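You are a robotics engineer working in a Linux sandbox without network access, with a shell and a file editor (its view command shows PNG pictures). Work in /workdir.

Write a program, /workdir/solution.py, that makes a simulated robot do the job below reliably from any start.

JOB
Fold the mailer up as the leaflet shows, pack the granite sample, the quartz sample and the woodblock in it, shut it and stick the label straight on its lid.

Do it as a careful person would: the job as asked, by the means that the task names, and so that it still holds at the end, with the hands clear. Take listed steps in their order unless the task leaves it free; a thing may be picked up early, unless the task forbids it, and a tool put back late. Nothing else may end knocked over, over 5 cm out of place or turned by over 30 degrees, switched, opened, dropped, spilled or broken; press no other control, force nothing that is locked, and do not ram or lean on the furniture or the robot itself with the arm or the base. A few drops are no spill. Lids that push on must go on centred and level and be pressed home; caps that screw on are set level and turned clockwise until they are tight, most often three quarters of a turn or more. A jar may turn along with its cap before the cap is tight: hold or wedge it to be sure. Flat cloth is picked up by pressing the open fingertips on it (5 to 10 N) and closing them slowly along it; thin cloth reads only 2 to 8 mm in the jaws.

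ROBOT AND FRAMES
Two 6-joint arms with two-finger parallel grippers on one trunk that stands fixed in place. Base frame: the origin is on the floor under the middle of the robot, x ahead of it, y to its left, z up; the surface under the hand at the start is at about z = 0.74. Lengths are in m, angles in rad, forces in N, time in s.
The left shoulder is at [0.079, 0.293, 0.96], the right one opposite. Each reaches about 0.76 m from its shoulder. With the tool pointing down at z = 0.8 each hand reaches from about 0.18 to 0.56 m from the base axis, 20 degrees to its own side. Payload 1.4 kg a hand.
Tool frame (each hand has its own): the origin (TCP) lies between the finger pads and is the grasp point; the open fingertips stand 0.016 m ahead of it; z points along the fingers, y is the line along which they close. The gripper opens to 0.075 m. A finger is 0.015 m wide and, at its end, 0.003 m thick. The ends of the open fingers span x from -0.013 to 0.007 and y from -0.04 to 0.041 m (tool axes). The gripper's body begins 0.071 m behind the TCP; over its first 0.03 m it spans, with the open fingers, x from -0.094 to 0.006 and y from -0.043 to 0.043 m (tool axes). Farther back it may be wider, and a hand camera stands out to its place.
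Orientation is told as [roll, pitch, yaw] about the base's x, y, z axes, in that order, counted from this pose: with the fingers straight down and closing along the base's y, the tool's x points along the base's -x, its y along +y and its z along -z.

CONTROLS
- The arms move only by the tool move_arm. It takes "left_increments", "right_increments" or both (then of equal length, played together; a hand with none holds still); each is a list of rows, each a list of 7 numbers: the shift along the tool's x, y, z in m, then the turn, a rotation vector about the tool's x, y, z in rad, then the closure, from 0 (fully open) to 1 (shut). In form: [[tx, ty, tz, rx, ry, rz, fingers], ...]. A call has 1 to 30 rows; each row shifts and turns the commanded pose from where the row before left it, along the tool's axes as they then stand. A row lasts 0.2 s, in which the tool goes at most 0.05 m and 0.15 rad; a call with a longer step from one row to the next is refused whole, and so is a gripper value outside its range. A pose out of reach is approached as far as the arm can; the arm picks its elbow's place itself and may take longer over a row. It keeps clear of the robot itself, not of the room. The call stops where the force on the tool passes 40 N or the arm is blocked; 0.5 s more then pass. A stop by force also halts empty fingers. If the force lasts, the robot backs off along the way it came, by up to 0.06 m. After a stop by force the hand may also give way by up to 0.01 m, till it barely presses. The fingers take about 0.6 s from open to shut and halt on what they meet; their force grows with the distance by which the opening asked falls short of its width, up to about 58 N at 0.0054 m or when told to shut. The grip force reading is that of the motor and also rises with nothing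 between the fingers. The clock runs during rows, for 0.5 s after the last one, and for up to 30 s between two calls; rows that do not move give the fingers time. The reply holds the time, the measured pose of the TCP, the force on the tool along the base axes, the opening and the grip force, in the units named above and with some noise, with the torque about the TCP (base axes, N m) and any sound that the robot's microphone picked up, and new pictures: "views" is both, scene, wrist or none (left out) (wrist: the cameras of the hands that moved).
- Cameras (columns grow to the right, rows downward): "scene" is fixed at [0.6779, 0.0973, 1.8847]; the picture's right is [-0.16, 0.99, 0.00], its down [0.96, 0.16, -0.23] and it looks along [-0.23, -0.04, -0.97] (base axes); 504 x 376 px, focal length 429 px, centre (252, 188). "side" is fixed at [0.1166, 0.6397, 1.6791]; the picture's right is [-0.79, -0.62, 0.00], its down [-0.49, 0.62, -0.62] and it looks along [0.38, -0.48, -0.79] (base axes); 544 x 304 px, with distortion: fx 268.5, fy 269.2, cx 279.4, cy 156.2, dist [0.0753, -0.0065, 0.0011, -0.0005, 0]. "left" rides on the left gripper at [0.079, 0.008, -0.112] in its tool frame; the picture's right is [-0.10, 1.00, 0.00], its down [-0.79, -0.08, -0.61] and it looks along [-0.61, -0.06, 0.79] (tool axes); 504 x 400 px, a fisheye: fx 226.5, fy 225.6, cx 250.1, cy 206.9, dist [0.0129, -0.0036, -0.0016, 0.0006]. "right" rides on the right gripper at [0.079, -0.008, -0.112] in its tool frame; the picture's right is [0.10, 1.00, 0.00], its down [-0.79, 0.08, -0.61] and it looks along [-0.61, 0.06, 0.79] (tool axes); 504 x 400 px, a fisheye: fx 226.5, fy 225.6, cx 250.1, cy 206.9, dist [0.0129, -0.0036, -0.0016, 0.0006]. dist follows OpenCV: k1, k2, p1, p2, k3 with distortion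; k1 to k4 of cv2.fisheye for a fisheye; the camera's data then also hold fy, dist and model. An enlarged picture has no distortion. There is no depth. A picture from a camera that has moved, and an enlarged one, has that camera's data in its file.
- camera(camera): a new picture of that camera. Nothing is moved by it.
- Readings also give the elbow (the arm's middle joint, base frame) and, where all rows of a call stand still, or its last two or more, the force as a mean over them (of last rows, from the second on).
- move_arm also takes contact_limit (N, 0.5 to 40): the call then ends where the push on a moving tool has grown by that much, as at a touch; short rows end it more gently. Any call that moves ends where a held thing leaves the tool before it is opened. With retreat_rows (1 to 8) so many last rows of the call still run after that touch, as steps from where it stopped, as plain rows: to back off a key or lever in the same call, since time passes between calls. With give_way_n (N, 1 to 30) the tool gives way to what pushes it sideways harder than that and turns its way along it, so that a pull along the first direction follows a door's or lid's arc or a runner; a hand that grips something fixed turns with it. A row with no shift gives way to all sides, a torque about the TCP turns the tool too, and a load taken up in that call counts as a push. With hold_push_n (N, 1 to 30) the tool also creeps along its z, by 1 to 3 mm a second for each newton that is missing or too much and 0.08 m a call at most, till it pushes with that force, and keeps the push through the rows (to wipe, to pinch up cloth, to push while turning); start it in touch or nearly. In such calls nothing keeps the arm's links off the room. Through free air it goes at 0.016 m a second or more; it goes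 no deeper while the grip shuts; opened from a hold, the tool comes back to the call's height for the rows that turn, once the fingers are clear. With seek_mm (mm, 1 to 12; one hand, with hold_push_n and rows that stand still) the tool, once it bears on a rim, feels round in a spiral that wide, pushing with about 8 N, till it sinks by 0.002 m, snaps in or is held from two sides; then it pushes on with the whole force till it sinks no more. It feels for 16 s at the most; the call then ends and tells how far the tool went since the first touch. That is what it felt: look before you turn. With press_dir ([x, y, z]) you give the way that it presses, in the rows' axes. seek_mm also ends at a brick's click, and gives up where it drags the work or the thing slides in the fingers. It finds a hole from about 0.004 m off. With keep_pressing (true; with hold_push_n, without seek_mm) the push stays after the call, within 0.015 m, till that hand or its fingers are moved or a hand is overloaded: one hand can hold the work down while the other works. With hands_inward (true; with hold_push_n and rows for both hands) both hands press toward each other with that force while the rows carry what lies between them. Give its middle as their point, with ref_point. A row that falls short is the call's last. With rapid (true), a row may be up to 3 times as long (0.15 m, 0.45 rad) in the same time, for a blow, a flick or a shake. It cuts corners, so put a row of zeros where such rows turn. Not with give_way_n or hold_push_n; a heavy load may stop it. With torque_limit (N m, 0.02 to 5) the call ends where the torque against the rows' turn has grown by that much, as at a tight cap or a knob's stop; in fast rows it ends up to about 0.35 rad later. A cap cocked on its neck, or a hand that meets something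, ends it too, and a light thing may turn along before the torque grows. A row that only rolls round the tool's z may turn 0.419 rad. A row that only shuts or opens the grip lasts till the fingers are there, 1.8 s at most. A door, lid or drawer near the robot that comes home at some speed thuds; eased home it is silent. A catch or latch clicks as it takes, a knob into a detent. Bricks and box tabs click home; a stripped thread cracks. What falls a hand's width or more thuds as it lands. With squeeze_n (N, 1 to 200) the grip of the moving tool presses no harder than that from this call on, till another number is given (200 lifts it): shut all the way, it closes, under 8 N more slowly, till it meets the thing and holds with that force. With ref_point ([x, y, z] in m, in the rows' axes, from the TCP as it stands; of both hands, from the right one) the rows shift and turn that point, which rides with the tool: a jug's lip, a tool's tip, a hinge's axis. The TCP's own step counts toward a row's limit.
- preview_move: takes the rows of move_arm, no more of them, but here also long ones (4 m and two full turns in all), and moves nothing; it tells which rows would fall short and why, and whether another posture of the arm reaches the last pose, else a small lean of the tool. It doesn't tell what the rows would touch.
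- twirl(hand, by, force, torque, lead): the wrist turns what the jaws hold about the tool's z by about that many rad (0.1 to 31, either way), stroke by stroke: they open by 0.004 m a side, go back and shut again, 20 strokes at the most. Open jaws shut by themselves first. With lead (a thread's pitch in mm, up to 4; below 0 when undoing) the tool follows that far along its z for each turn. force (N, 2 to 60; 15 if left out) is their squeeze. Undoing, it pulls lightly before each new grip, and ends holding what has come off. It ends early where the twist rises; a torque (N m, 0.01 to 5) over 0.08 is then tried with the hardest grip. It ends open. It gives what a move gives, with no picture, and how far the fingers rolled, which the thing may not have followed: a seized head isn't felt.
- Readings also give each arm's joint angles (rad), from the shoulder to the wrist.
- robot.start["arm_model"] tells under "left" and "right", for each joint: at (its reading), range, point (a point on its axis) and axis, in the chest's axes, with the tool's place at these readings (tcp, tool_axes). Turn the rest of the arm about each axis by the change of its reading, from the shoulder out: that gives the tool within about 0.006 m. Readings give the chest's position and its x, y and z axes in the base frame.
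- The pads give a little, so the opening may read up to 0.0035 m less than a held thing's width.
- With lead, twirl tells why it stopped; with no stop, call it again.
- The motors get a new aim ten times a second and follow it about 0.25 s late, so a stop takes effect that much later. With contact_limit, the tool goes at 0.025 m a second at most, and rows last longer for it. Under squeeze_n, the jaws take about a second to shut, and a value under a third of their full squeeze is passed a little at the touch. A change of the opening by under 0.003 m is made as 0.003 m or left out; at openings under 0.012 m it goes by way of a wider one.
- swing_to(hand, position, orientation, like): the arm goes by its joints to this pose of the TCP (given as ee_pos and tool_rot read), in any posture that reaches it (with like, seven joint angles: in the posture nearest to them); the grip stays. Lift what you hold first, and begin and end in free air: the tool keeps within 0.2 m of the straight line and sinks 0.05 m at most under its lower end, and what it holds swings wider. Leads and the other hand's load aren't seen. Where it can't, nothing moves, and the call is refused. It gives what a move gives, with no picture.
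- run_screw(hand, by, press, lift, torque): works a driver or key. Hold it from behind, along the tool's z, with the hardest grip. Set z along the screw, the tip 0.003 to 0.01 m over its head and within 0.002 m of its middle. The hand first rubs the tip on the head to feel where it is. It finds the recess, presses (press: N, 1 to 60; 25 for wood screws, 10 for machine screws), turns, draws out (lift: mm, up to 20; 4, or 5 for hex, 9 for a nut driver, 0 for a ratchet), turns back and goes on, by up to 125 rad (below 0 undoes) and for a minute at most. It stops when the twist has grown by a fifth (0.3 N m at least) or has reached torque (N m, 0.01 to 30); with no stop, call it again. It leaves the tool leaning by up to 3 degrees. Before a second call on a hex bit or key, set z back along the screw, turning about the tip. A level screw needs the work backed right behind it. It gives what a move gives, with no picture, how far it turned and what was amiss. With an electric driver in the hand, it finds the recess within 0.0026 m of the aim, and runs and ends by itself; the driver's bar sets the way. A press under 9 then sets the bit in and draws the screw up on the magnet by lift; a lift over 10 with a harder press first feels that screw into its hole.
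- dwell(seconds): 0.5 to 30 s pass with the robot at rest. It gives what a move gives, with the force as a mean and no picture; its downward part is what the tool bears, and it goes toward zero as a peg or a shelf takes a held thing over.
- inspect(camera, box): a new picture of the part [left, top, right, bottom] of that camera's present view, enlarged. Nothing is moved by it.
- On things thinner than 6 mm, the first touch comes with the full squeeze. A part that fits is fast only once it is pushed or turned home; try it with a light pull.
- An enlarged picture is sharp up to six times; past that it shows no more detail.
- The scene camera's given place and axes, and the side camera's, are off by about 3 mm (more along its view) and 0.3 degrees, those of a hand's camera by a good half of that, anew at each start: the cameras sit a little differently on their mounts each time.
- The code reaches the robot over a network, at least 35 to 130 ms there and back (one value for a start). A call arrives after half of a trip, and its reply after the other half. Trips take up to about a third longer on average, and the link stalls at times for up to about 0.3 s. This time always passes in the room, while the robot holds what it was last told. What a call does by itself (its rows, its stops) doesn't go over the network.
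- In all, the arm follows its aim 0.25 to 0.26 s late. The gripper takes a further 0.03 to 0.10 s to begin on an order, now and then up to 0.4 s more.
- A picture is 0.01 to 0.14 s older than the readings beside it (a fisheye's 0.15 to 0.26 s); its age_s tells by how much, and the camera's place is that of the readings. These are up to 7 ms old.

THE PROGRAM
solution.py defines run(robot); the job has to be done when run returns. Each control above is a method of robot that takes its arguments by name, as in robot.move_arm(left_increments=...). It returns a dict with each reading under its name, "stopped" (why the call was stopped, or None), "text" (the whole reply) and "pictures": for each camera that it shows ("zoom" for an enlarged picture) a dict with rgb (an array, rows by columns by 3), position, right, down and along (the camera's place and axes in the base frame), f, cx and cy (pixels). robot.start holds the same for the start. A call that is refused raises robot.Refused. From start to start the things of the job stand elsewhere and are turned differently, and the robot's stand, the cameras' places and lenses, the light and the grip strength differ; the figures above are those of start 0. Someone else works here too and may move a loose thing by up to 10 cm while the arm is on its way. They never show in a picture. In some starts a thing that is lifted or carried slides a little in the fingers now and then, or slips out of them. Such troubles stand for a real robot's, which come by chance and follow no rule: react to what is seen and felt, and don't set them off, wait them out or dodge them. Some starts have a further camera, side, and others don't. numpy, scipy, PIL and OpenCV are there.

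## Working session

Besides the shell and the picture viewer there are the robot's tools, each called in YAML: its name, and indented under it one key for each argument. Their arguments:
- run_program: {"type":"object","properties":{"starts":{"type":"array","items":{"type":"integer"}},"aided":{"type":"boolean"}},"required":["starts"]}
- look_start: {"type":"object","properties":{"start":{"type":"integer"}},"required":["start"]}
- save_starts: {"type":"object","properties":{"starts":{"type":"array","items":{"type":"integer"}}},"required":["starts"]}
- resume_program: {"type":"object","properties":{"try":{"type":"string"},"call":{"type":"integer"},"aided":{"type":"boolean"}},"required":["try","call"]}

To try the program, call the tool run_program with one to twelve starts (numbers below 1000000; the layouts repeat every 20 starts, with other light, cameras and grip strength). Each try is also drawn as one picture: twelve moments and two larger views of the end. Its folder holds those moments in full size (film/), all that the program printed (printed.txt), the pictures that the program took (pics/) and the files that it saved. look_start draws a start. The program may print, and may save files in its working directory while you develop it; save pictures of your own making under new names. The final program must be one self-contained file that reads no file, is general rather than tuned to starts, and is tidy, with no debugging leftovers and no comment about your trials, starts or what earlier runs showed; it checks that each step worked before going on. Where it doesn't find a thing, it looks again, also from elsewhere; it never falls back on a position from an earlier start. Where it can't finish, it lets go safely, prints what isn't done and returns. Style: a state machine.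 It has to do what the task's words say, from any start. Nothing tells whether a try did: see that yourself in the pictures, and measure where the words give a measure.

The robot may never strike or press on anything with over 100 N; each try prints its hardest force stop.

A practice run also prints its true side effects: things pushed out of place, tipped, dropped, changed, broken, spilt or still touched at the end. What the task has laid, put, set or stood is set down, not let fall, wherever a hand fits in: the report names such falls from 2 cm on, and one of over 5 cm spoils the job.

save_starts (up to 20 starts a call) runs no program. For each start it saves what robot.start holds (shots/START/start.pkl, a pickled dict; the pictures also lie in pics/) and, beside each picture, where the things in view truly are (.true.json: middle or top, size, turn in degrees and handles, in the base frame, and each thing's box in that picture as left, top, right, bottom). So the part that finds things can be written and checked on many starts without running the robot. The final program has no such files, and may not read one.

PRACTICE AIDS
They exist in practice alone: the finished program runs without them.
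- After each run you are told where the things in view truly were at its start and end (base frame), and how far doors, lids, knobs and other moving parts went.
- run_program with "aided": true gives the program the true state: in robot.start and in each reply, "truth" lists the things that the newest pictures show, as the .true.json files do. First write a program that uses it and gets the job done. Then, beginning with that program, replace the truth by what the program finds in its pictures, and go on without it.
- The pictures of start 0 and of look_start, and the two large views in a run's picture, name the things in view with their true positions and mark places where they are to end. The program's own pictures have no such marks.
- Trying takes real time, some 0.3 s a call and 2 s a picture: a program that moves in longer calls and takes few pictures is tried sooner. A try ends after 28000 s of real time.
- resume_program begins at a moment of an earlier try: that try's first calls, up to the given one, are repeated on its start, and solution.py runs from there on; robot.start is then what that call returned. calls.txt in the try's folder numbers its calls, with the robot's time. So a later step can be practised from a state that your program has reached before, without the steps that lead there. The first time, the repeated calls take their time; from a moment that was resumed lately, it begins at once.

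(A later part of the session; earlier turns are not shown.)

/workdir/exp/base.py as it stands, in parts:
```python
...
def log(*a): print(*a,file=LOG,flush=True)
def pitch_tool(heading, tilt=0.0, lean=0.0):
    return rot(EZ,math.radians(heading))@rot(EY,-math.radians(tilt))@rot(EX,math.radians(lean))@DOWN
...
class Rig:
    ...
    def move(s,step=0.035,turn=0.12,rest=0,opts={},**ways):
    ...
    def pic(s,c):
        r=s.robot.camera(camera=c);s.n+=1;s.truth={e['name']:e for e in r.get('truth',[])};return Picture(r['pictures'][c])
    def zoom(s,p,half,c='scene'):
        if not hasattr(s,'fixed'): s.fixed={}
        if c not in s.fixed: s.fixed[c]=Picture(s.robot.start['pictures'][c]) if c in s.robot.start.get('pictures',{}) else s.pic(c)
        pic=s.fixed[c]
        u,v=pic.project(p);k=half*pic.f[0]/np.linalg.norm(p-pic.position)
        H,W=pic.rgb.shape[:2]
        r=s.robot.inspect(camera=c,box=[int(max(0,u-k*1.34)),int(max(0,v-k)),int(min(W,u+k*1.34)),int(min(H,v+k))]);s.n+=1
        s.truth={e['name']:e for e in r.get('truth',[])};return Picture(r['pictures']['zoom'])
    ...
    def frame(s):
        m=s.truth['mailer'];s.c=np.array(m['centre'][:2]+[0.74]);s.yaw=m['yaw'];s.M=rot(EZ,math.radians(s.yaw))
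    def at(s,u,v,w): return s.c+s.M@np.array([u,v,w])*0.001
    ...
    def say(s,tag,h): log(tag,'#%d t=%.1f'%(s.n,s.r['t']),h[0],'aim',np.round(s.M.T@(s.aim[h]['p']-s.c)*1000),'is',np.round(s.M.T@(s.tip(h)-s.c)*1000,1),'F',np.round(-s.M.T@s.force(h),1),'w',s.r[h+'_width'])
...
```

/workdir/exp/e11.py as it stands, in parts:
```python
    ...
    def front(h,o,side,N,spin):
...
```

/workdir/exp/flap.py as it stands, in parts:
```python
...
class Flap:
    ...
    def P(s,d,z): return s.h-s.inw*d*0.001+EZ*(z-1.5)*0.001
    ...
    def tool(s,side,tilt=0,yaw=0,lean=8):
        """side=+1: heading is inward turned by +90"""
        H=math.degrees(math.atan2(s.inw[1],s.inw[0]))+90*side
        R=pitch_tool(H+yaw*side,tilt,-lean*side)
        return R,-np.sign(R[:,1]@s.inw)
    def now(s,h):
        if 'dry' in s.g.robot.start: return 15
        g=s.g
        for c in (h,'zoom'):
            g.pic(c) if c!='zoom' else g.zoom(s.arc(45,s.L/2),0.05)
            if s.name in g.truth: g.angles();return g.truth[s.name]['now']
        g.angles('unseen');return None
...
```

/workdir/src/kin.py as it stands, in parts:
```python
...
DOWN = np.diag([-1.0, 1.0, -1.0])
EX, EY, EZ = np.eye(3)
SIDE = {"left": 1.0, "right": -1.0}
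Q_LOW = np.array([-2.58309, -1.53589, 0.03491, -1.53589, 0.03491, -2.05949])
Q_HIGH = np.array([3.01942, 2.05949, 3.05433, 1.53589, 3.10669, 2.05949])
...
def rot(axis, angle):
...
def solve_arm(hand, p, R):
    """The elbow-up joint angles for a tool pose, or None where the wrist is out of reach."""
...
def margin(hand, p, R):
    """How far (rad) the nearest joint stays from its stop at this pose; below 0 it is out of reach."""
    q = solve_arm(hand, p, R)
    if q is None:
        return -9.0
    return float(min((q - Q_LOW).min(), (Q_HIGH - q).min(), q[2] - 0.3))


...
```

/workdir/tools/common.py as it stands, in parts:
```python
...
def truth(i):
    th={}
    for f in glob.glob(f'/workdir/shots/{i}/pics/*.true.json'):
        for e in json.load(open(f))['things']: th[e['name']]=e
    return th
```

```bash
cd /workdir && cat src/kin.py src/cam.py src/body.py exp/base.py exp/flap.py
```

```text
import math
import numpy as np
from scipy.spatial.transform import Rotation

DOWN = np.diag([-1.0, 1.0, -1.0])
EX, EY, EZ = np.eye(3)
SIDE = {"left": 1.0, "right": -1.0}
Q_LOW = np.array([-2.58309, -1.53589, 0.03491, -1.53589, 0.03491, -2.05949])
Q_HIGH = np.array([3.01942, 2.05949, 3.05433, 1.53589, 3.10669, 2.05949])
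Q_ZERO = np.array([0, 0, math.pi / 2, 0, math.pi / 2, 0])


def unit(v):
    v = np.asarray(v, float)
    return v / np.linalg.norm(v)


def rot(axis, angle):
    x, y, z = axis
    c, s = math.cos(angle), math.sin(angle)
    k = 1 - c
    return np.array([[c + x * x * k, x * y * k - z * s, x * z * k + y * s],
                     [x * y * k + z * s, c + y * y * k, y * z * k - x * s],
                     [x * z * k - y * s, y * z * k + x * s, c + z * z * k]])


def rotvec(R):
    return Rotation.from_matrix(R).as_rotvec()


def from_rotvec(v):
    a = np.linalg.norm(v)
    return rot(v / a, a) if a > 1e-12 else np.eye(3)


def from_rpy(rpy):
    return Rotation.from_euler("xyz", rpy).as_matrix() @ DOWN


def to_rpy(R):
    return Rotation.from_matrix(R @ DOWN).as_euler("xyz")


def chain(hand, q):
    """Joint points, joint axes and the tool's pose (base frame) for six joint angles."""
    s = SIDE[hand]
    points = np.array([[0.06, 0, 0], [0.08, 0, 0], [0.08, 0, 0.264], [0.325, 0, 0.324],
                       [0.399, 0, 0.324], [0.4343, 0, 0.324], [0.5654, 0, 0.28]])
    axes = np.array([[0, 0, -s], [0, 1, 0], [0, 1, 0], [0, 1, 0], [0, 0, s], [-s, 0, 0]], float)
    R, p = np.eye(3), np.array([0.06, 0.3 * s, 0.96])
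    P, A = [], []
    for j in range(6):
        P.append(p)
        A.append(R @ axes[j])
        R = R @ rot(axes[j], q[j] - Q_ZERO[j])
        p = p + R @ (points[j + 1] - points[j])
    return np.array(P), np.array(A), p, R @ np.array([[0, 0, 1.0], [0, 1, 0], [-1, 0, 0]])


def solve_arm(hand, p, R):
    """The elbow-up joint angles for a tool pose, or None where the wrist is out of reach."""
    s = SIDE[hand]
    z = R[:, 2]
    w = p - 0.044 * R[:, 0] - 0.1664 * z - np.array([0.06, 0.3 * s, 0.96])
    turn = math.atan2(w[1], w[0])
    B = rot(EZ, -turn)
    w, z, y = B @ w, B @ z, B @ R[:, 1]
    pitch = math.atan2(-z[2], z[0])
    if pitch < -math.pi / 2:
        pitch += 2 * math.pi
    swing = math.asin(max(-1.0, min(1.0, z[1])))
    y = (rot(EY, pitch) @ rot(EZ, swing)).T @ y
    roll = math.atan2(y[2], y[1])
    x, h = w[0] - 0.02 - 0.074 * math.cos(pitch), w[2] + 0.074 * math.sin(pitch)
    upper, fore, d = 0.264, math.hypot(0.245, 0.06), math.hypot(x, h)
    c = (d * d - upper * upper - fore * fore) / (2 * upper * fore)
    if abs(c) > 1:
        return None
    bend = math.acos(c)
    q2 = math.atan2(x, h) - math.atan2(fore * math.sin(bend), upper + fore * c)
    q3 = bend + math.atan2(0.06, 0.245)
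    q4 = pitch - q2 - (q3 - math.pi / 2)
    return np.array([-s * turn, q2, q3, q4, math.pi / 2 + s * swing, -s * roll])


def margin(hand, p, R):
    """How far (rad) the nearest joint stays from its stop at this pose; below 0 it is out of reach."""
    q = solve_arm(hand, p, R)
    if q is None:
        return -9.0
    return float(min((q - Q_LOW).min(), (Q_HIGH - q).min(), q[2] - 0.3))


STIFFNESS = np.array([80.0, 80.0, 80.0, 10.0, 10.0, 10.0])


def pushed(hand, p, R, point, force):
    """The pose to command so that the soft arm, standing at (p, R), bears on `point` with `force`."""
    q = solve_arm(hand, p, R)
    if q is None or not np.any(force):
        return p, R
    P, A, _, _ = chain(hand, q)
    _, _, p, R = chain(hand, q + np.cross(A, point - P) @ force / STIFFNESS)
    return p, R
import cv2


class Picture:
    """One camera picture with its projection."""

    def __init__(self, data):
        self.rgb = np.asarray(data["rgb"])
        self.position = np.array(data["position"], float)
        self.axes = np.array([data["right"], data["down"], data["along"]], float)
        self.f = np.array([data["f"], data.get("fy", data["f"])], float)
        self.centre = np.array([data["cx"], data["cy"]], float) - 0.5
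        self.dist = np.array(data.get("dist", [0] * 5), float)
        self.model = data.get("model", "pinhole")

    def project(self, points):
        c = (np.asarray(points, float) - self.position) @ self.axes.T
        x, y, z = c[..., 0], c[..., 1], c[..., 2]
        k = self.dist
        if self.model == "fisheye":
            r = np.maximum(np.hypot(x, y), 1e-9)
            t = np.arctan2(r, z)
            t2 = t * t
            s = t * (1 + t2 * (k[0] + t2 * (k[1] + t2 * (k[2] + t2 * k[3])))) / r
            x, y = x * s, y * s
        else:
            z = np.maximum(z, 1e-3)
            x, y = x / z, y / z
            r2 = np.minimum(x * x + y * y, 4.0)
            s = 1 + r2 * (k[0] + r2 * (k[1] + r2 * k[4]))
            x, y = (x * s + 2 * k[2] * x * y + k[3] * (r2 + 2 * x * x),
                    y * s + 2 * k[3] * x * y + k[2] * (r2 + 2 * y * y))
        return np.stack([x, y], -1) * self.f + self.centre

    def rays(self, pixels):
        n = (np.asarray(pixels, float).reshape(-1, 2) - self.centre) / self.f
        k = self.dist
        if self.model == "fisheye":
            d = np.maximum(np.hypot(n[:, 0], n[:, 1]), 1e-9)
            t = d.copy()
            for _ in range(8):
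                t2 = t * t
                t = d / (1 + t2 * (k[0] + t2 * (k[1] + t2 * (k[2] + t2 * k[3]))))
            c = np.c_[n * (np.sin(t) / d)[:, None], np.cos(t)]
        else:
            n = cv2.undistortPoints(n[:, None], np.eye(3), k)[:, 0]
            c = np.c_[n, np.ones(len(n))]
        return c @ self.axes

    def on_level(self, pixels, z):
        r = self.rays(pixels)
        return self.position + r * ((z - self.position[2]) / r[:, 2])[:, None]

    def sample(self, points, image=None):
        uv = self.project(points).astype(np.float32)
        return cv2.remap(self.rgb if image is None else image, uv[..., 0], uv[..., 1], cv2.INTER_LINEAR)
from scipy.spatial import cKDTree

TIP = 0.016
FINGER = np.array([[0, -5, 2.5], [20, -23, 7], [30, -33, 9], [52, -54, 19], [68, -94, 26], [80, -94, 27]]) * 1e-3


def hand_cloud(opening, pitch=0.008):
    """Points on the hand's skin in the tool's frame."""
    pts = []
    for h in np.r_[0, 0.004, np.arange(0.008, 0.081, pitch)]:
        x0, t = np.interp(h, FINGER[:, 0], FINGER[:, 1]), np.interp(h, FINGER[:, 0], FINGER[:, 2])
        for x in np.linspace(x0, 0.007, int((0.007 - x0) / pitch) + 2):
            pts += [(x, s * (opening / 2 + y), h) for s in (-1, 1) for y in (0, t / 2, t)]
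    pts += [(x, y, h) for x in np.linspace(-0.096, 0.007, 11) for y in np.linspace(-0.043, 0.043, 9) for h in (0.08, 0.105)]
    pts += [(-0.044 + 0.029 * math.cos(a), 0.029 * math.sin(a), h)
            for a in np.linspace(0, 6.28, 16) for h in np.arange(0.11, 0.17, 0.011)]
    pts += [(-0.093, y, 0.126) for y in (-0.016, 0, 0.016)]
    pts += [(x, 0, 0.138) for x in np.arange(-0.01, 0.08, 0.01)]
    pts += [(0.088 + a, y, 0.138 + b) for a, b in ((0.016, 0), (0, 0.016), (-0.016, 0), (0, -0.016)) for y in (-0.019, 0, 0.019)]
    pts = np.array(pts)
    pts[:, 2] = TIP - pts[:, 2]
    return pts


def arm_balls(hand, q):
    """Centres and radii of balls that cover the arm from its shoulder to its wrist."""
    P, A, _, _ = chain(hand, q)
    balls = []
    for a, b, r in ((P[1], P[2], 0.045), (P[2], P[3], 0.045), (P[3], P[4], 0.045)):
        balls += [(*(a + (b - a) * k), r) for k in np.linspace(0, 1, int(np.linalg.norm(b - a) / 0.03) + 2)]
    balls += [(*(P[4] + A[4] * SIDE[hand] * k), 0.037) for k in (0.03, 0.06)]
    return np.array(balls)
import json,pickle
TRACE=[]
np.set_printoptions(precision=4,suppress=True,linewidth=200)
LOG=open('log.txt','w')
def log(*a): print(*a,file=LOG,flush=True)
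def pitch_tool(heading, tilt=0.0, lean=0.0):
    return rot(EZ,math.radians(heading))@rot(EY,-math.radians(tilt))@rot(EX,math.radians(lean))@DOWN
def cs(a): return math.cos(math.radians(a)),math.sin(math.radians(a))
class Rig:
    """waypoint: dict(p=contact point, R, w=opening, f=force, k=-1/0/1 which pad, v=step)"""
    def __init__(s,robot):
        s.robot=robot;s.r=robot.start
        s.cmd={h:s.pose(h) for h in SIDE}
        s.aim={h:dict(p=s.cmd[h][0]+0.016*s.cmd[h][1][:,2],R=s.cmd[h][1],w=s.r[h+'_width'],f=np.zeros(3),k=0) for h in SIDE}
        s.n=0
    def pose(s,h): return np.array(s.r[h+'_ee_pos']),from_rpy(s.r[h+'_tool_rot'])
    def off(s,a): return np.array([0,a['k']*a['w']/2,0.016])
    def tip(s,h):
        p,R=s.pose(h);return p+R@s.off(s.aim[h])
    def force(s,h): return np.array(s.r.get(h+'_mean force',s.r[h+'_wrist_force']))
    def command(s,h,a): return pushed(h,a['p']-a['R']@s.off(a),a['R'],a['p'],a['f'])
    def rows(s,h,way,step,turn):
        a=s.aim[h];out=[]
        for w in way:
            b={**a,**w};b.pop('v',None);b['p']=np.array(b['p'],float);b['f']=np.array(b['f'],float)
            if b['k']!=a['k']:
                a2={**a,'k':b['k']};a2['p']=a['p']+a['R']@(s.off(a2)-s.off(a));a=a2
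            rv=rotvec(a['R'].T@b['R']);(p0,R0),(p1,R1)=s.command(h,a),s.command(h,b)
            n=max(1,w.get('n',1),math.ceil(max(np.linalg.norm(b['p']-a['p'])/w.get('v',step),np.linalg.norm(p1-p0)/max(0.012,w.get('v',step)),np.linalg.norm(rotvec(R0.T@R1))/turn,abs(b['w']-a['w'])/0.03)))
            b.pop('n',None)
            for i in range(1,n+1):
                t=i/n;m={key:a[key]+(b[key]-a[key])*t for key in 'pwf'};m['R']=a['R']@from_rotvec(rv*t);m['k']=b['k'];out.append(m)
            a=b
        return out
    def move(s,step=0.035,turn=0.12,rest=0,opts={},**ways):
        seq={h:s.rows(h,w,step,turn) for h,w in ways.items()}
        n=max(len(v) for v in seq.values())+rest
        for h in seq: seq[h]+= [seq[h][-1]]*(n-len(seq[h]))
        for i in range(0,n,30):
            args={}
            for h in seq:
                rows=[]
                for a in seq[h][i:i+30]:
                    p,R=s.command(h,a)
                    p0,R0=s.cmd[h];rows.append([*map(float,R0.T@(p-p0)),*map(float,rotvec(R0.T@R)),float(min(1,max(0,1-a['w']/0.075)))]);s.cmd[h]=(p,R);s.aim[h]=a
                args[h+'_increments']=rows
            s.r=s.robot.move_arm(**args,**opts);s.n+=1
            TRACE.append({'n':s.n,'cmd':dict(s.cmd),'aim':dict(s.aim),'r':{k:v for k,v in s.r.items() if k not in ('pictures','text')}});pickle.dump(TRACE,open('trace.pkl','wb'))
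            for l in s.r['text'].split('\n'):
                if not l.startswith(('t:','left_','right_','chest')) and 'joints allow' not in l: log('TEXT',l)
            if s.r['stopped'] or 'out of reach' in s.r['text']:
                for h in seq:
                    s.cmd[h]=s.pose(h);s.aim[h]={**s.aim[h],'p':s.tip(h),'R':s.cmd[h][1],'f':np.zeros(3)}
                return False
        return True
    def pic(s,c):
        r=s.robot.camera(camera=c);s.n+=1;s.truth={e['name']:e for e in r.get('truth',[])};return Picture(r['pictures'][c])
    def zoom(s,p,half,c='scene'):
        if not hasattr(s,'fixed'): s.fixed={}
        if c not in s.fixed: s.fixed[c]=Picture(s.robot.start['pictures'][c]) if c in s.robot.start.get('pictures',{}) else s.pic(c)
        pic=s.fixed[c]
        u,v=pic.project(p);k=half*pic.f[0]/np.linalg.norm(p-pic.position)
        H,W=pic.rgb.shape[:2]
        r=s.robot.inspect(camera=c,box=[int(max(0,u-k*1.34)),int(max(0,v-k)),int(min(W,u+k*1.34)),int(min(H,v+k))]);s.n+=1
        s.truth={e['name']:e for e in r.get('truth',[])};return Picture(r['pictures']['zoom'])
    def angles(s,tag=''):
        m=s.truth.get('mailer',{'centre':[0,0,0],'yaw':0})
        log('    ',tag,np.round(s.M.T@(np.array(m['centre'])-s.c)*1000),m['yaw']-s.yaw,m.get('tilt'),{''.join(w[0] for w in n.split()[1:]):e['now'] for n,e in s.truth.items() if abs(e.get('now',0))>0.25})
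    def frame(s):
        m=s.truth['mailer'];s.c=np.array(m['centre'][:2]+[0.74]);s.yaw=m['yaw'];s.M=rot(EZ,math.radians(s.yaw))
    def at(s,u,v,w): return s.c+s.M@np.array([u,v,w])*0.001
    def F(s,u,v,w): return s.M@np.array([u,v,w],float)
    def say(s,tag,h): log(tag,'#%d t=%.1f'%(s.n,s.r['t']),h[0],'aim',np.round(s.M.T@(s.aim[h]['p']-s.c)*1000),'is',np.round(s.M.T@(s.tip(h)-s.c)*1000,1),'F',np.round(-s.M.T@s.force(h),1),'w',s.r[h+'_width'])
    def look(s,tag,h): s.say(tag,h);s.pic(h);s.angles()
Z=np.zeros(3)
class Flap:
    def __init__(s,g,hinge,inw,L,name):
        s.h=g.at(*hinge,1.5);s.inw=g.F(*inw,0);s.L=L;s.name='mailer '+name;s.g=g
    def P(s,d,z): return s.h-s.inw*d*0.001+EZ*(z-1.5)*0.001
    def arc(s,a,r,dz=0,off=0): c,n=cs(a);return s.P(r*c+off*n,1.5+r*n+dz-off*c)
    def frc(s,a,n,t): c,k=cs(a);return s.inw*(n*c+t*k)+EZ*(-n*k+t*c)
    def tool(s,side,tilt=0,yaw=0,lean=8):
        """side=+1: heading is inward turned by +90"""
        H=math.degrees(math.atan2(s.inw[1],s.inw[0]))+90*side
        R=pitch_tool(H+yaw*side,tilt,-lean*side)
        return R,-np.sign(R[:,1]@s.inw)
    def now(s,h):
        if 'dry' in s.g.robot.start: return 15
        g=s.g
        for c in (h,'zoom'):
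            g.pic(c) if c!='zoom' else g.zoom(s.arc(45,s.L/2),0.05)
            if s.name in g.truth: g.angles();return g.truth[s.name]['now']
        g.angles('unseen');return None
def hold(g,o,uv,R,F=25): return [dict(p=g.at(*uv,120),R=R,w=0.075,k=0,f=Z),dict(p=g.at(*uv,15)),dict(p=g.at(*uv,2),v=0.004),dict(f=[0,0,-F],n=4)]
def pry(g,h,fl,R,k,N,T,top,first={},shrink=0):
    L=fl.L
    g.move(**{h:[dict(p=fl.P(L+11,100),R=R,w=0.075,k=k,f=Z),dict(p=fl.P(L+11,15)),dict(p=fl.P(L+11,-2),v=0.004),dict(f=[0,0,-4])]},**first,rest=2)
    g.say('down',h);z=(g.tip(h)[2]-0.74)*1000
    g.move(**{h:[dict(p=fl.P(L,z),f=fl.frc(0,N,-2),n=4)]},rest=2);g.say('edge',h)
    g.move(**{h:[dict(p=fl.arc(a,L-shrink*(a/top)**2,z-1.5),f=fl.frc(a,N,T),n=1) for a in np.linspace(0,top,13)]},rest=2);g.say('lift',h);a1=fl.now(h)
    g.move(**{h:[dict(p=fl.arc(top,L+12,-3),f=Z,n=3)]});a2=fl.now(h)
    log('PRY',fl.name,a1,a2)
    return a2 or 0
def catch(g,h,fl,a0):
    L=fl.L;e=L*math.sin(math.radians(a0));d=min(15,e-1)
    return [dict(p=fl.P(L+10,e-d+1),f=Z),dict(p=fl.arc(a0,L,-d),f=fl.frc(a0,2,0),v=0.01)]+[dict(p=fl.arc(a,L,-d),f=fl.frc(a,2,0.5)) for a in np.linspace(a0,50,5)[1:]]
```

```bash
cd /workdir && cat exp/e11.py tools/dry.py tools/common.py
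```

```text
def run(robot):
    g=Rig(robot)
    g.truth={e['name']:e for e in robot.start['truth']};g.frame()
    H=g.yaw+90;Y=lambda y:abs(g.yaw-y)<1.5
    def lift(h,fl,side,N,T,angles,spin,sh=0,first={},off=Z,fside=Z,tilt=8,yaw=18,w=0.07):
        R,k=fl.tool(side,tilt,yaw,8);L=fl.L;ax=np.cross(-fl.inw,EZ)
        way=[dict(p=fl.P(L+11,100)+off,R=R,w=w,k=k,f=Z),dict(p=fl.P(L+11,15)+off)]
        g.move(**{h:way+[dict(p=fl.P(L+11,-2)+off,v=0.005),dict(f=[0,0,-4])]},**first,rest=2)
        z=(g.tip(h)[2]-0.74)*1000
        g.move(**{h:[dict(p=fl.P(L+6,z),f=fside+[0,0,-2],n=2),dict(p=fl.P(L,z),f=fl.frc(0,4,-2)+fside,n=3),dict(f=fl.frc(0,N,-2)+fside,n=2)]},rest=2)
        st=lambda:'r %.1f z %.1f N %.1f Fz %.1f'%(math.hypot((g.tip(h)-fl.h)@fl.inw*1000,(g.tip(h)[2]-0.74)*1000-z)-L,(g.tip(h)[2]-0.74)*1000-z,-g.force(h)@fl.inw,-g.force(h)[2])
        log('edge',round(z,1),st());a0=0
        for a1 in angles:
            g.move(**{h:[dict(p=fl.arc(a,L-sh*(a/angles[-1])**2,z-1.5),R=rot(ax,math.radians(a*spin))@R,f=fl.frc(a,N,T*min(1,0.3+a/13))+fside) for a in np.linspace(a0,a1,5)[1:]]},rest=2);a0=a1
            log(a1,st());g.pic(h);g.angles()
        g.move(**{h:[dict(f=Z,n=2),dict(p=fl.arc(a0,L+12,z),n=2),dict(R=R)]});g.pic(h);g.angles('free')
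        return g.truth.get(fl.name,{'now':0})['now'] if 'dry' not in robot.start else 15
    def front(h,o,side,N,spin):
        fl=Flap(g,(25*side,-59),(0,1),63,'front wall')
        hd=hold(g,o,(15*side,38),pitch_tool(H-90*side,25),30);hd[0]['w']=0.05
        a=lift(h,fl,side,N,2.5,[12,24,38],spin,first={o:hd})
        if a<6: a=lift(h,fl,side,N+3,2.5,[12,24,38],0.6-spin)
        if a<6: return
        g.move(**{o:[dict(f=Z,n=3),dict(p=g.at(15*side,38,30)),dict(p=g.at(-95*side,0,30))]+hold(g,o,(-95*side,0),pitch_tool(H-90*side,38),28)[1:]+[dict(R=pitch_tool(H-90*side,38),w=0.05)]})
        fl=Flap(g,(60*side,-59),(0,1),63,'front wall');R,k=fl.tool(side,20,0,8)
        way=[dict(p=fl.P(80,20),R=R,w=0.04)]+catch(g,h,fl,a);a0=55
        for top in (120,180):
            g.move(**{h:way+[dict(p=fl.arc(a,50,0,1.5),f=fl.frc(a,0,3)) for a in np.linspace(a0,top,int((top-a0)/12)+2)]},step=0.015,rest=2);g.say('held',h);fl.now(h)
            a0=0.58*top-30
            g.move(**{h:[dict(p=fl.arc(a,50+(8 if a<50 else 0),0,1.5),f=Z) for a in np.linspace(top,a0,6)]},step=0.03);g.say('free',h);fl.now(h);way=[]
    if Y(-74): front('right','left',1,9,0)
    if Y(-102): front('left','right',-1,9,0.6)
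    if Y(-70):
        fl=Flap(g,(-103.3,0),(1,0),131.2,'left outer wall');first={'right':hold(g,'right',(60,0),pitch_tool(H+90,30))}
        for N,spin in ((3,0.8),(5,0.8),(7,0.4)):
            if lift('left',fl,1,N,0.75,[12,22,32,42],spin,5,first)>3: break
            first={}
    if Y(-82):
        fl=Flap(g,(-103.3,62),(1,0),63.7,'left outer wall');first={'right':hold(g,'right',(60,30),pitch_tool(H+90,30))}
        for N,yaw in ((5,18),(7,8)):
            if lift('left',fl,1,N,1.5,[12,24,40],0.3,0,first,off=g.F(0,0.008,0),fside=g.F(0,-2,0),yaw=yaw,tilt=4)>3: break
            first={}
    if Y(-84):
        h='left';R=pitch_tool(H,0);p=g.at(0,20,3)
        g.move(left=[dict(p=p+EZ*0.08,R=R,w=0.075),dict(p=p+EZ*0.012),dict(p=p,v=0.004),dict(f=[0,0,-5])],rest=2);g.look('press',h)
        for F,d,a in ((5,(-0.03,0,0),0),(5,(0,-0.03,0),0),(5,(0,0,0),-20),(14,(0,0,0),20),(14,(0.03,0,0),0),(22,(0,0,0),-20)):
            p=p+d;R=rot(EZ,math.radians(a))@R
            g.move(left=[dict(f=[0,0,-F],n=2),dict(p=p,R=R,n=6)],rest=2);g.look(str((F,d,a,np.round(np.degrees(g.r['left_tool_rot'][2])-H))),h)
"""dry run: python3 tools/dry.py start [file] ; reports joint margins, hand-hand gap, table gap"""
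exec(open('/workdir/tools/common.py').read());exec(open('/workdir/src/body.py').read())
import functools
@functools.lru_cache(None)
def cloud(w): return hand_cloud(w*0.001)
def gaps(st):
    C={};B={};out={}
    for h,(p,R,w) in st.items():
        C[h]=cloud(int(round(w*200))*5)@R.T+p;q=solve_arm(h,p,R);out['m'+h[0]]=margin(h,p,R)
        B[h]=arm_balls(h,q) if q is not None else np.array([[0,0,5.,0]])
        out['cam'+h[0]]=C[h][-12:,2].min()-0.74
        allp=np.r_[np.c_[C[h],np.zeros(len(C[h]))],B[h][8:]]
        d=np.maximum(np.abs(allp[:,:3]-[0.0,0,0.865])-[0.13,0.39,0.025],0);out['body'+h[0]]=(np.linalg.norm(d,axis=1)-allp[:,3]).min()
    d=cKDTree(C['left']).query(C['right'])[0].min()
    for a,b in (('left','right'),('right','left')):
        d=min(d,(cKDTree(C[a]).query(B[b][:,:3])[0]-B[b][:,3]).min())
    d=min(d,(np.linalg.norm(B['left'][:,None,:3]-B['right'][None,:,:3],axis=2)-B['left'][:,None,3]-B['right'][None,:,3]).min())
    out['hh']=d
    return out
class Fake:
    class Refused(Exception): pass
    def __init__(s,i,start=None):
        s.start=start or pickle.load(open(f'/workdir/shots/{i%20}/start.pkl','rb'))
        if 'truth' not in s.start: s.start['truth']=list(truth(i%20).values())
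        s.st={h:(np.array(s.start[h+'_ee_pos']),from_rpy(s.start[h+'_tool_rot']),s.start[h+'_width']) for h in SIDE};s.t=0;s.n=0;s.start['dry']=1
        s.pics=pickle.load(open(f'/workdir/shots/{i%20}/start.pkl','rb'))['pictures']
    def reply(s):
        r={'stopped':None,'text':'t: 0','t':s.t,'truth':s.start['truth'],'pictures':dict(s.pics,zoom=s.pics['scene'])}
        for h,(p,R,w) in s.st.items():
            q=solve_arm(h,p,R)
            r.update({h+'_ee_pos':list(p),h+'_tool_rot':list(to_rpy(R)),h+'_width':w,h+'_wrist_force':[0,0,0],h+'_finger_force':0,h+'_joint angles':list(np.insert(q if q is not None else np.zeros(6),2,0))})
        return r
    def move_arm(s,left_increments=None,right_increments=None,**k):
        s.n+=1;rows={'left':left_increments,'right':right_increments};n=len(left_increments or right_increments);worst={}
        assert n<=30
        for i in range(n):
            for h,r in rows.items():
                if r:
                    p,R,w=s.st[h];x=np.array(r[i]);assert np.linalg.norm(x[:3])<=0.05 and np.linalg.norm(x[3:6])<=0.15,x
                    s.st[h]=(p+R@x[:3],R@from_rotvec(x[3:6]),0.075*(1-x[6]))
            for key,v in gaps(s.st).items(): worst[key]=min(worst.get(key,9),v)
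        s.t+=0.2*n+0.6
        lim={'m':0.06,'c':0.025,'b':0.02,'h':0.02}
        bad={k:round(float(v),3) for k,v in worst.items() if v<lim[k[0]] and (s.real or k[0]!='c')}
        if bad: print('call',s.n,'t %.1f'%s.t,bad)
        return s.reply()
    def camera(s,**k): s.n+=1;return s.reply()
    inspect=camera
    def dwell(s,seconds): s.n+=1;s.t+=seconds;return s.reply()
if __name__=='__main__':
    import warnings;warnings.simplefilter('ignore')
    src=open('/workdir/solution.py').read();os.makedirs('/tmp/dry',exist_ok=True);os.chdir('/tmp/dry')
    for i in sys.argv[1:]:
        for real in (1,0):
            ns={};exec(src,ns);f=Fake(int(i));f.real=real;print('start',i,'real' if real else 'commanded')
            if real: ns['pushed']=lambda h,p,R,a,b:(p,R)
            ns['run'](f)
        print('  end t=%.0f calls %d'%(f.t,f.n))
import sys,json,pickle,glob,os
exec(open('/workdir/src/kin.py').read());exec(open('/workdir/src/cam.py').read())
from PIL import Image,ImageDraw
np.set_printoptions(precision=4,suppress=True,linewidth=200)
def load(f):
    f=f[:-4] if f.endswith('.png') else f
    d=json.load(open(f+'.json'));d['rgb']=np.array(Image.open(f+'.png').convert('RGB'));return Picture(d)
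def plane(pic,o,a,b,ra,rb,res,grid=0.01):
    A,B=np.meshgrid(np.arange(ra[0],ra[1],res),np.arange(rb[1],rb[0],-res))
    im=Image.fromarray(pic.sample(o+A[...,None]*a+B[...,None]*b))
    if grid:
        d=ImageDraw.Draw(im,'RGBA')
        for k in range(int(np.ceil(ra[0]/grid)),int(ra[1]/grid)+1):
            x=(k*grid-ra[0])/res;d.line([x,0,x,im.height],fill=(0,255,255,160 if k%5==0 else 50))
            if k%2==0:d.text((x+1,0),str(round(k*grid*1000)),fill=(255,255,0))
        for k in range(int(np.ceil(rb[0]/grid)),int(rb[1]/grid)+1):
            y=(rb[1]-k*grid)/res;d.line([0,y,im.width,y],fill=(0,255,255,160 if k%5==0 else 50))
            if k%2==0:d.text((0,y),str(round(k*grid*1000)),fill=(255,255,0))
    return im
HALF=np.array([(0,-111),(8,-114),(11,-122),(100.5,-122),(100.5,-120.5),(130,-118.5),(155,-104),(155,-61.5),(167,-60.5),(167,-56.5),(234.5,-53.5),(234.5,53.5),(167,56.5),(167,60.5),(155,61.5),(155,104),(130,118.5),(100.5,120.5),(100,126.5),(110,131),(120,139),(130,150),(138,161),(146.5,174),(146.5,211.5),(92.5,230),(92.5,237),(87.5,237),(87.5,272),(86,280),(81,287.5),(74,292.5),(65,294)])*1e-3
OUT=np.r_[HALF,HALF[::-1]*[-1,1]]
def truth(i):
    th={}
    for f in glob.glob(f'/workdir/shots/{i}/pics/*.true.json'):
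        for e in json.load(open(f))['things']: th[e['name']]=e
    return th
```

```bash
cd /workdir && ls start0/pics view shots/0 shots/0/pics; cat shots/0/pics/*scene.true.json | head -c 5000
```

```text
shots/0:
pics
start.pkl

shots/0/pics:
000_left.json
000_left.png
000_left.true.json
000_right.json
000_right.png
000_right.true.json
000_scene.json
000_scene.png
000_scene.true.json
000_side.json
000_side.png
000_side.true.json

start0/pics:
000_left.json
000_left.png
000_right.json
000_right.png
000_scene.json
000_scene.png
000_side.json
000_side.png

view:
a.png
b.png
l0.png
m.png
s0.png
scenes0.png
scenes1.png
{"time_s": 0.0, "things": [{"name": "mailer", "centre": [0.404, 0.047, 0.741], "size": [0.206, 0.118, 0.003], "yaw": -116.0, "tilt": 0, "foot_top_z": [0.74, 0.743], "box": [206, 149, 292, 226]}, {"name": "granite sample", "centre": [0.302, 0.351, 0.749], "size": [0.04, 0.072, 0.018], "yaw": 43.0, "tilt": 0, "foot_top_z": [0.74, 0.758], "box": [349, 154, 379, 181]}, {"name": "mailer inside", "top": [0.407, 0.045, 0.743], "size": [0.162, 0.091], "yaw": -116.0}, {"name": "quartz sample", "centre": [0.417, 0.337, 0.749], "size": [0.04, 0.072, 0.018], "yaw": 120.0, "tilt": 0, "foot_top_z": [0.74, 0.758], "box": [342, 192, 367, 222]}, {"name": "woodblock", "centre": [0.51, -0.247, 0.749], "size": [0.04, 0.072, 0.018], "yaw": -13.0, "tilt": 0, "foot_top_z": [0.74, 0.758], "box": [119, 195, 151, 219]}, {"name": "label", "centre": [0.694, -0.269, 0.815], "size": [0.06, 0.08, 0.0], "yaw": -117.0, "tilt": 0, "foot_top_z": [0.815, 0.816], "box": [82, 253, 122, 295]}, {"name": "mailer left front ear", "centre": [0.379, 0.199, 0.741], "handles": [[0.392, 0.216, 0.741]], "moves": "turns", "axis": [0.9, -0.44, 0.0], "pivot": [0.366, 0.177, 0.741], "now": -0.0, "shut_open":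 [90.0, 0.0], "box": [293, 180, 317, 199]}, {"name": "mailer front wall", "centre": [0.322, 0.086, 0.741], "moves": "turns", "axis": [0.44, 0.9, 0.0], "pivot": [0.351, 0.073, 0.741], "now": 0.0, "shut_open": [90.0, 0.0], "box": [232, 132, 292, 190]}, {"name": "mailer left outer wall", "centre": [0.463, 0.168, 0.741], "moves": "turns", "axis": [0.9, -0.44, 0.0], "pivot": [0.449, 0.14, 0.741], "now": -0.0, "shut_open": [90.0, 0.0], "box": [268, 191, 312, 239]}, {"name": "mailer left wall top", "centre": [0.478, 0.199, 0.741], "moves": "turns", "axis": [0.9, -0.44, 0.0], "pivot": [0.477, 0.196, 0.741], "now": 0.0, "shut_open": [90.0, 0.0], "box": [288, 205, 313, 240]}, {"name": "mailer left inner wall", "centre": [0.493, 0.23, 0.741], "handles": [[0.504, 0.251, 0.741]], "moves": "turns", "axis": [0.9, -0.44, 0.0], "pivot": [0.48, 0.202, 0.741], "now": 0.0, "shut_open": [90.0, 0.0], "box": [290, 206, 331, 252]}, {"name": "mailer left back ear", "centre": [0.539, 0.121, 0.741], "handles": [[0.545, 0.141, 0.741]], "moves": "turns", "axis": [0.9, -0.44, 0.0], "pivot": [0.529, 0.096, 0.741], "now": 0.0, "shut_open": [90.0, 0.0], "box": [254, 226, 282, 251]}, {"name": "mailer back wall", "centre": [0.485, 0.007, 0.741], "moves": "turns", "axis": [-0.44, -0.9, 0.0], "pivot": [0.457, 0.021, 0.741], "now": -0.0, "shut_open": [90.0, 0.0], "box": [193, 183, 267, 244]}, {"name": "mailer right front ear", "centre": [0.268, -0.027, 0.741], "handles": [[0.262, -0.048, 0.741]], "moves": "turns", "axis": [-0.9, 0.44, 0.0], "pivot": [0.278, -0.003, 0.741], "now": -0.0, "shut_open": [90.0, 0.0], "box": [218, 127, 244, 149]}, {"name": "mailer right outer wall", "centre": [0.344, -0.074, 0.741], "moves": "turns", "axis": [-0.9, 0.44, 0.0], "pivot": [0.358, -0.046, 0.741], "now": -0.0, "shut_open":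 [90.0, 0.0], "box": [187, 137, 231, 183]}, {"name": "mailer right wall top", "centre": [0.329, -0.106, 0.741], "moves": "turns", "axis": [-0.9, 0.44, 0.0], "pivot": [0.33, -0.103, 0.741], "now": 0.0, "shut_open": [90.0, 0.0], "box": [186, 137, 212, 169]}]}
```

View /workdir/start0/pics/000_scene.png

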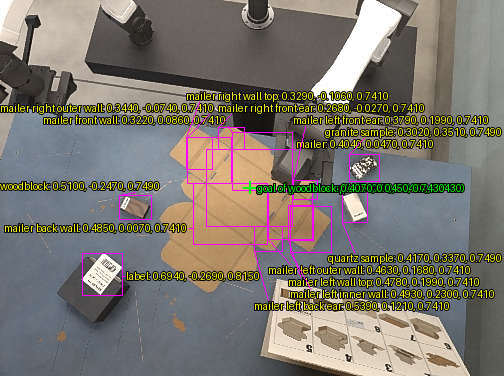

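```bash
cd /workdir && python3 - <<'E'
s=open('exp/base.py').read()
s=s.replace("m['k']=b['k'];out.append(m)","m['k']=b['k'];m['g']=b.get('g');out.append(m)")
s=s.replace("float(min(1,max(0,1-a['w']/0.075)))","float(min(1,max(0,1-(a['w'] if a.get('g') is None else a['g'])/0.075)))")
open('exp/base.py','w').write(s)
e=open('exp/e11.py').read()
i=e.index("    def front(");j=e.index("    if Y(-70)")
new='''    def reframe():
        g.zoom(g.at(0,0,0),0.1)
        if 'mailer' in g.truth: g.frame()
    def pinch(h,hinge,inw,L,name,side,P=25,sq=13,tilt=0,yaw=0,gap=6):
        for bias in (0,4,-4):
            reframe();fl=Flap(g,hinge,inw,L,name);ax=np.cross(-fl.inw,EZ)
            R,k=fl.tool(side,tilt,yaw,2.3+bias);mid=L+gap-37.5
            tq=lambda:round(float(np.array(g.r.get(h+'_ft_torque',Z))@ax),2)
            g.move(**{h:[dict(p=fl.P(mid,90),R=R,w=0.075,g=None,k=0,f=Z),dict(p=fl.P(mid,18))]},rest=2);t0=tq()
            g.move(**{h:[dict(p=fl.P(mid,1),v=0.004),dict(f=[0,0,-P],n=4)]},rest=2);g.say('press',h);log('torque',t0,tq());g.pic(h)
            g.move(**{h:[dict(g=0.045,n=5)]},opts=dict(squeeze_n=sq));g.say('shut',h);w=g.r[h+'_width']
            if 'dry' in robot.start: w=0.069
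            g.aim[h]={**g.aim[h],'w':w};a0=0
            for a1 in (12,35,55):
                g.move(**{h:[dict(k=-k,R=rot(ax,math.radians(a))@R,f=np.array([0,0,-P])) for a in np.linspace(a0,a1,5)[1:]]},rest=2);a0=a1
                g.say('roll %d'%a1,h);log('torque',tq(),'grip',g.r[h+'_finger_force']);now=fl.now(h)
                if (now or 0)<2 and a1==12: break
            p=g.aim[h]['p']
            g.move(**{h:[dict(f=Z,n=3),dict(g=0.075,n=2),dict(p=p+EZ*0.03+fl.inw*0.01),dict(p=p+EZ*0.09,R=R,g=None,w=0.075)]},opts=dict(squeeze_n=200));now=fl.now(h)
            log('PINCH',name,'bias',bias,'tilt',tilt,'->',now)
            if (now or 0)>3: break
    def park(h): g.move(**{h:[dict(p=[0.25,0.4*SIDE[h],0.92],R=pitch_tool(0),k=0)]})
    if Y(-74):
        park('left');pinch('right',(40,-59),(0,1),63,'front wall',1);pinch('right',(173.2,0),(-1,0),61.3,'right inner wall',-1,gap=5)
    if Y(-102):
        park('right');pinch('left',(-40,-59),(0,1),63,'front wall',-1,tilt=8);pinch('left',(-99.8,85),(1,0),55.2,'left back ear',1,P=18,sq=10,tilt=15,gap=9)
    if Y(-106):
        pinch('left',(-173.2,0),(1,0),61.3,'left inner wall',1,P=18,sq=10,tilt=8,gap=5);pinch('left',(-99.8,85),(1,0),55.2,'left back ear',1,P=12,sq=7,tilt=8,gap=9)
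'''
open('exp/e12.py','w').write(e[:i]+new+e[j:])
E
cat src/kin.py src/cam.py exp/base.py exp/flap.py exp/e12.py > solution.py && python3 tools/dry.py 12 17 3
```

```text
start 12 real
call 8 t 15.0 {'mr': -0.139}
call 9 t 16.8 {'mr': -9.0}
call 10 t 20.2 {'mr': -9.0}
call 18 t 34.4 {'mr': -9.0}
call 19 t 37.8 {'mr': -9.0}
start 12 commandedTraceback (most recent call last):
  File "/workdir/tools/dry.py", line 57, in <module>
    ns['run'](f)
    ~~~~~~~~~^^^
  File "<string>", line 307, in run
  File "<string>", line 298, in pinch
  File "<string>", line 207, in move
  File "/workdir/tools/dry.py", line 39, in move_arm
    p,R,w=s.st[h];x=np.array(r[i]);assert np.linalg.norm(x[:3])<=0.05 and np.linalg.norm(x[3:6])<=0.15,x
                                          ^^^^^^^^^^^^^^^^^^^^^^^^^^^^^^^^^^^^^^^^^^^^^^^^^^^^^^^^^^^^
AssertionError: [ 0.003   0.0649 -0.0717 -0.1604  0.0593  0.1044  0.4   ]
```

```bash
cd /workdir && cat > /tmp/r1.py <<'E'
exec(open('/workdir/tools/common.py').read())
def pitch_tool(heading, tilt=0.0, lean=0.0):
    return rot(EZ,math.radians(heading))@rot(EY,-math.radians(tilt))@rot(EX,math.radians(lean))@DOWN
for i in range(20):
    t=truth(i);m=t['mailer'];print(i,m['centre'][:2],m['yaw'],[t[k]['centre'][:2] for k in ('granite sample','quartz sample','woodblock','label') if k in t],t['label']['yaw'] if 'label' in t else None)
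# front wall pinch with right hand: heading +90
for (x,y) in ((0.27,-0.05),(0.30,-0.05),(0.33,-0.05),(0.30,0.0),(0.27,0),(0.33,0),(0.30,-0.12)):
  for tilt in (0,15,30):
    out=[]
    for a in (0,20,35,45,55,65):
        R=rot(EY,math.radians(a))@pitch_tool(90,tilt)
        k=np.sign(R[:,1]@EX);p=np.array([x,y,0.743])-R@np.array([0,k*0.035,0.016])
        q=solve_arm('right',p,R);out.append('%5.2f'%margin('right',p,R)+('' if q is None else 'J%d'%(1+np.argmin(np.minimum(q-Q_LOW,Q_HIGH-q)))))
    print(x,y,tilt,out)
E
python3 /tmp/r1.py
```

```text
0 [0.404, 0.047] -116.0 [[0.302, 0.351], [0.417, 0.337], [0.51, -0.247], [0.694, -0.269]] -117.0
1 [0.349, 0.118] -74.0 [[0.378, 0.472], [0.514, 0.456], [0.255, -0.219], [0.393, -0.308]] -99.0
2 [0.415, 0.061] -70.0 [[0.54, 0.474], [0.612, 0.324], [0.342, -0.261], [0.596, -0.253]] -88.0
3 [0.454, -0.037] -106.0 [[0.538, 0.384], [0.627, 0.218], [0.433, -0.449], [0.567, -0.387]] -88.0
4 [0.474, -0.094] 31.0 [[0.406, 0.335], [0.504, 0.324], [0.451, -0.375], [0.636, -0.391]] -65.0
5 [0.36, 0.131] -118.0 [[0.37, 0.403], [0.504, 0.367], [0.355, -0.211], [0.621, -0.227]] -105.0
6 [0.49, -0.028] 14.0 [[0.292, 0.241], [0.397, 0.41], [0.268, -0.184], [0.44, -0.254]] -98.0
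7 [0.469, 0.162] -138.0 [[0.524, 0.361], [0.349, 0.425], [0.387, -0.16], [0.478, -0.271]] -88.0
8 [0.34, 0.088] -82.0 [[0.36, 0.367], [0.473, 0.328], [0.359, -0.371], [0.478, -0.317]] -82.0
9 [0.451, 0.098] -47.0 [[0.338, 0.438], [0.46, 0.427], [0.455, -0.282], [0.532, -0.187]] -95.0
10 [0.453, 0.157] 49.0 [[0.602, 0.427], [0.326, 0.418], [0.386, -0.279], [0.546, -0.13]] -98.0
11 [0.448, 0.02] -151.0 [[0.585, 0.385], [0.431, 0.405], [0.37, -0.315], [0.478, -0.414]] -81.0
12 [0.426, 0.05] -74.0 [[0.358, 0.374], [0.451, 0.307], [0.331, -0.282], [0.525, -0.244]] -72.0
13 [0.451, 0.333] 157.0 [[0.544, 0.53], [0.65, 0.425], [0.44, -0.259], [0.656, -0.085]] -107.0
14 [0.472, 0.073] 57.0 [[0.476, 0.323], [0.625, 0.345], [0.474, -0.37], [0.612, -0.31]] -70.0
15 [0.497, 0.134] 164.0 [[0.667, 0.324], [0.407, 0.306], [0.508, -0.275], [0.705, -0.188]] -81.0
16 [0.352, 0.002] 29.0 [[0.365, 0.371], [0.526, 0.446], [0.308, -0.274], [0.411, -0.256]] -63.0
17 [0.449, 0.017] -102.0 [[0.299, 0.302], [0.437, 0.355], [0.316, -0.298], [0.524, -0.238]] -121.0
18 [0.455, 0.194] -84.0 [[0.389, 0.473], [0.538, 0.426], [0.364, -0.202], [0.689, -0.212]] -67.0
19 [0.417, 0.177] 137.0 [[0.337, 0.403], [0.489, 0.382], [0.323, -0.201], [0.493, -0.218]] -81.0
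0.27 -0.05 0 [' 1.00J4', ' 0.65J4', ' 0.33J4', ' 0.09J4', '-0.19J4', '-0.58J4']
0.27 -0.05 15 [' 0.77J3', ' 0.92J4', ' 0.58J4', ' 0.33J4', ' 0.05J4', '-0.26J4']
0.27 -0.05 30 [' 0.54J3', ' 0.84J3', ' 0.77J5', ' 0.58J4', ' 0.29J4', '-0.02J4']
0.3 -0.05 0 [' 0.97J4', ' 0.58J4', ' 0.23J4', '-0.04J4', '-0.39J4', '-9.00']
0.3 -0.05 15 [' 0.86J3', ' 0.84J4', ' 0.48J4', ' 0.21J4', '-0.10J4', '-0.50J4']
0.3 -0.05 30 [' 0.63J3', ' 0.92J5', ' 0.73J4', ' 0.45J4', ' 0.15J4', '-0.18J4']
0.33 -0.05 0 [' 0.92J4', ' 0.50J4', ' 0.12J4', '-0.21J4', '-9.00', '-9.00']
0.33 -0.05 15 [' 0.95J3', ' 0.75J4', ' 0.37J4', ' 0.07J4', '-0.30J4', '-9.00']
0.33 -0.05 30 [' 0.74J3', ' 0.92J5', ' 0.61J4', ' 0.32J4', '-0.00J4', '-0.40J4']
0.3 0.0 0 [' 0.86J4', ' 0.48J4', ' 0.11J4', '-0.24J4', '-9.00', '-9.00']
0.3 0.0 15 [' 1.04J3', ' 0.80J4', ' 0.44J4', ' 0.15J4', '-0.22J4', '-9.00']
0.3 0.0 30 [' 0.78J3', ' 0.93J5', ' 0.76J5', ' 0.49J4', ' 0.17J4', '-0.22J4']
0.27 0 0 [' 0.90J4', ' 0.56J4', ' 0.23J4', '-0.04J4', '-9.00', '-9.00']
0.27 0 15 [' 0.96J3', ' 0.88J4', ' 0.55J4', ' 0.29J4', '-0.02J4', '-0.44J4']
0.27 0 30 [' 0.70J3', ' 0.94J5', ' 0.76J5', ' 0.63J4', ' 0.33J4', '-0.02J4']
0.33 0 0 [' 0.81J4', ' 0.39J4', '-0.04J4', '-9.00', '-9.00', '-9.00']
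0.33 0 15 [' 1.14J3', ' 0.71J4', ' 0.31J4', '-0.02J4', '-9.00', '-9.00']
0.33 0 30 [' 0.88J3', ' 0.92J5', ' 0.64J4', ' 0.34J4', '-0.02J4', '-9.00']
0.3 -0.12 0 [' 0.85J3', ' 0.67J4', ' 0.33J4', ' 0.09J4', '-0.17J4', '-0.47J4']
0.3 -0.12 15 [' 0.64J3', ' 0.85J4', ' 0.49J4', ' 0.24J4', '-0.02J4', '-0.31J4']
0.3 -0.12 30 [' 0.48J3', ' 0.84J3', ' 0.64J4', ' 0.38J4', ' 0.12J4', '-0.16J4']
```

```bash
cd /workdir && python3 - <<'E'
e=open('exp/e12.py').read()
e=e.replace("gap=6):","gap=6,top=50):").replace("(12,35,55)","(12,28,top)")
i=e.index("    if Y(-74):\n");j=e.index("    if Y(-70)")
e=e[:i]+'''    if Y(-74) and g.c[1]<0.08:
        park('left');pinch('right',(40,-59),(0,1),63,'front wall',1,tilt=22,top=40);pinch('right',(173.2,0),(-1,0),61.3,'right inner wall',-1,gap=5,tilt=25,top=45)
    if Y(-118):
        park('right');pinch('left',(-40,-59),(0,1),63,'front wall',-1,tilt=8,top=40);pinch('left',(-99.8,85),(1,0),55.2,'left back ear',1,P=18,sq=10,tilt=15,gap=9,top=40)
    if Y(-74) and g.c[1]>0.08:
        pinch('left',(-173.2,0),(1,0),61.3,'left inner wall',1,P=18,sq=10,tilt=0,gap=5);pinch('left',(-99.8,85),(1,0),55.2,'left back ear',1,P=12,sq=7,tilt=8,gap=9)
'''+e[j:]
open('exp/e12.py','w').write(e)
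E
cat src/kin.py src/cam.py exp/base.py exp/flap.py exp/e12.py > solution.py && python3 tools/dry.py 12 5 1
```

```text
start 12 real
call 9 t 16.8 {'mr': 0.009}
call 10 t 19.8 {'mr': -0.136}
start 12 commanded
call 10 t 19.8 {'mr': -0.136}
  end t=37 calls 19
start 5 real
start 5 commanded
  end t=38 calls 19
start 1 real
start 1 commanded
  end t=32 calls 18
```

```bash
cd /workdir && sed -i "s/'front wall',1,tilt=22,top=40/'front wall',1,tilt=28,top=36/" exp/e12.py && cat src/kin.py src/cam.py exp/base.py exp/flap.py exp/e12.py > solution.py && python3 tools/dry.py 12 2 8 18
```

```text
start 12 real
start 12 commanded
Traceback (most recent call last):
  File "/workdir/tools/dry.py", line 57, in <module>
    ns['run'](f)
    ~~~~~~~~~^^^
  File "<string>", line 307, in run
  File "<string>", line 298, in pinch
  File "<string>", line 207, in move
  File "/workdir/tools/dry.py", line 39, in move_arm
    p,R,w=s.st[h];x=np.array(r[i]);assert np.linalg.norm(x[:3])<=0.05 and np.linalg.norm(x[3:6])<=0.15,x
                                          ^^^^^^^^^^^^^^^^^^^^^^^^^^^^^^^^^^^^^^^^^^^^^^^^^^^^^^^^^^^^
AssertionError: [ 0.0053  0.0498 -0.0012 -0.1017  0.0114  0.0751  0.4   ]
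```

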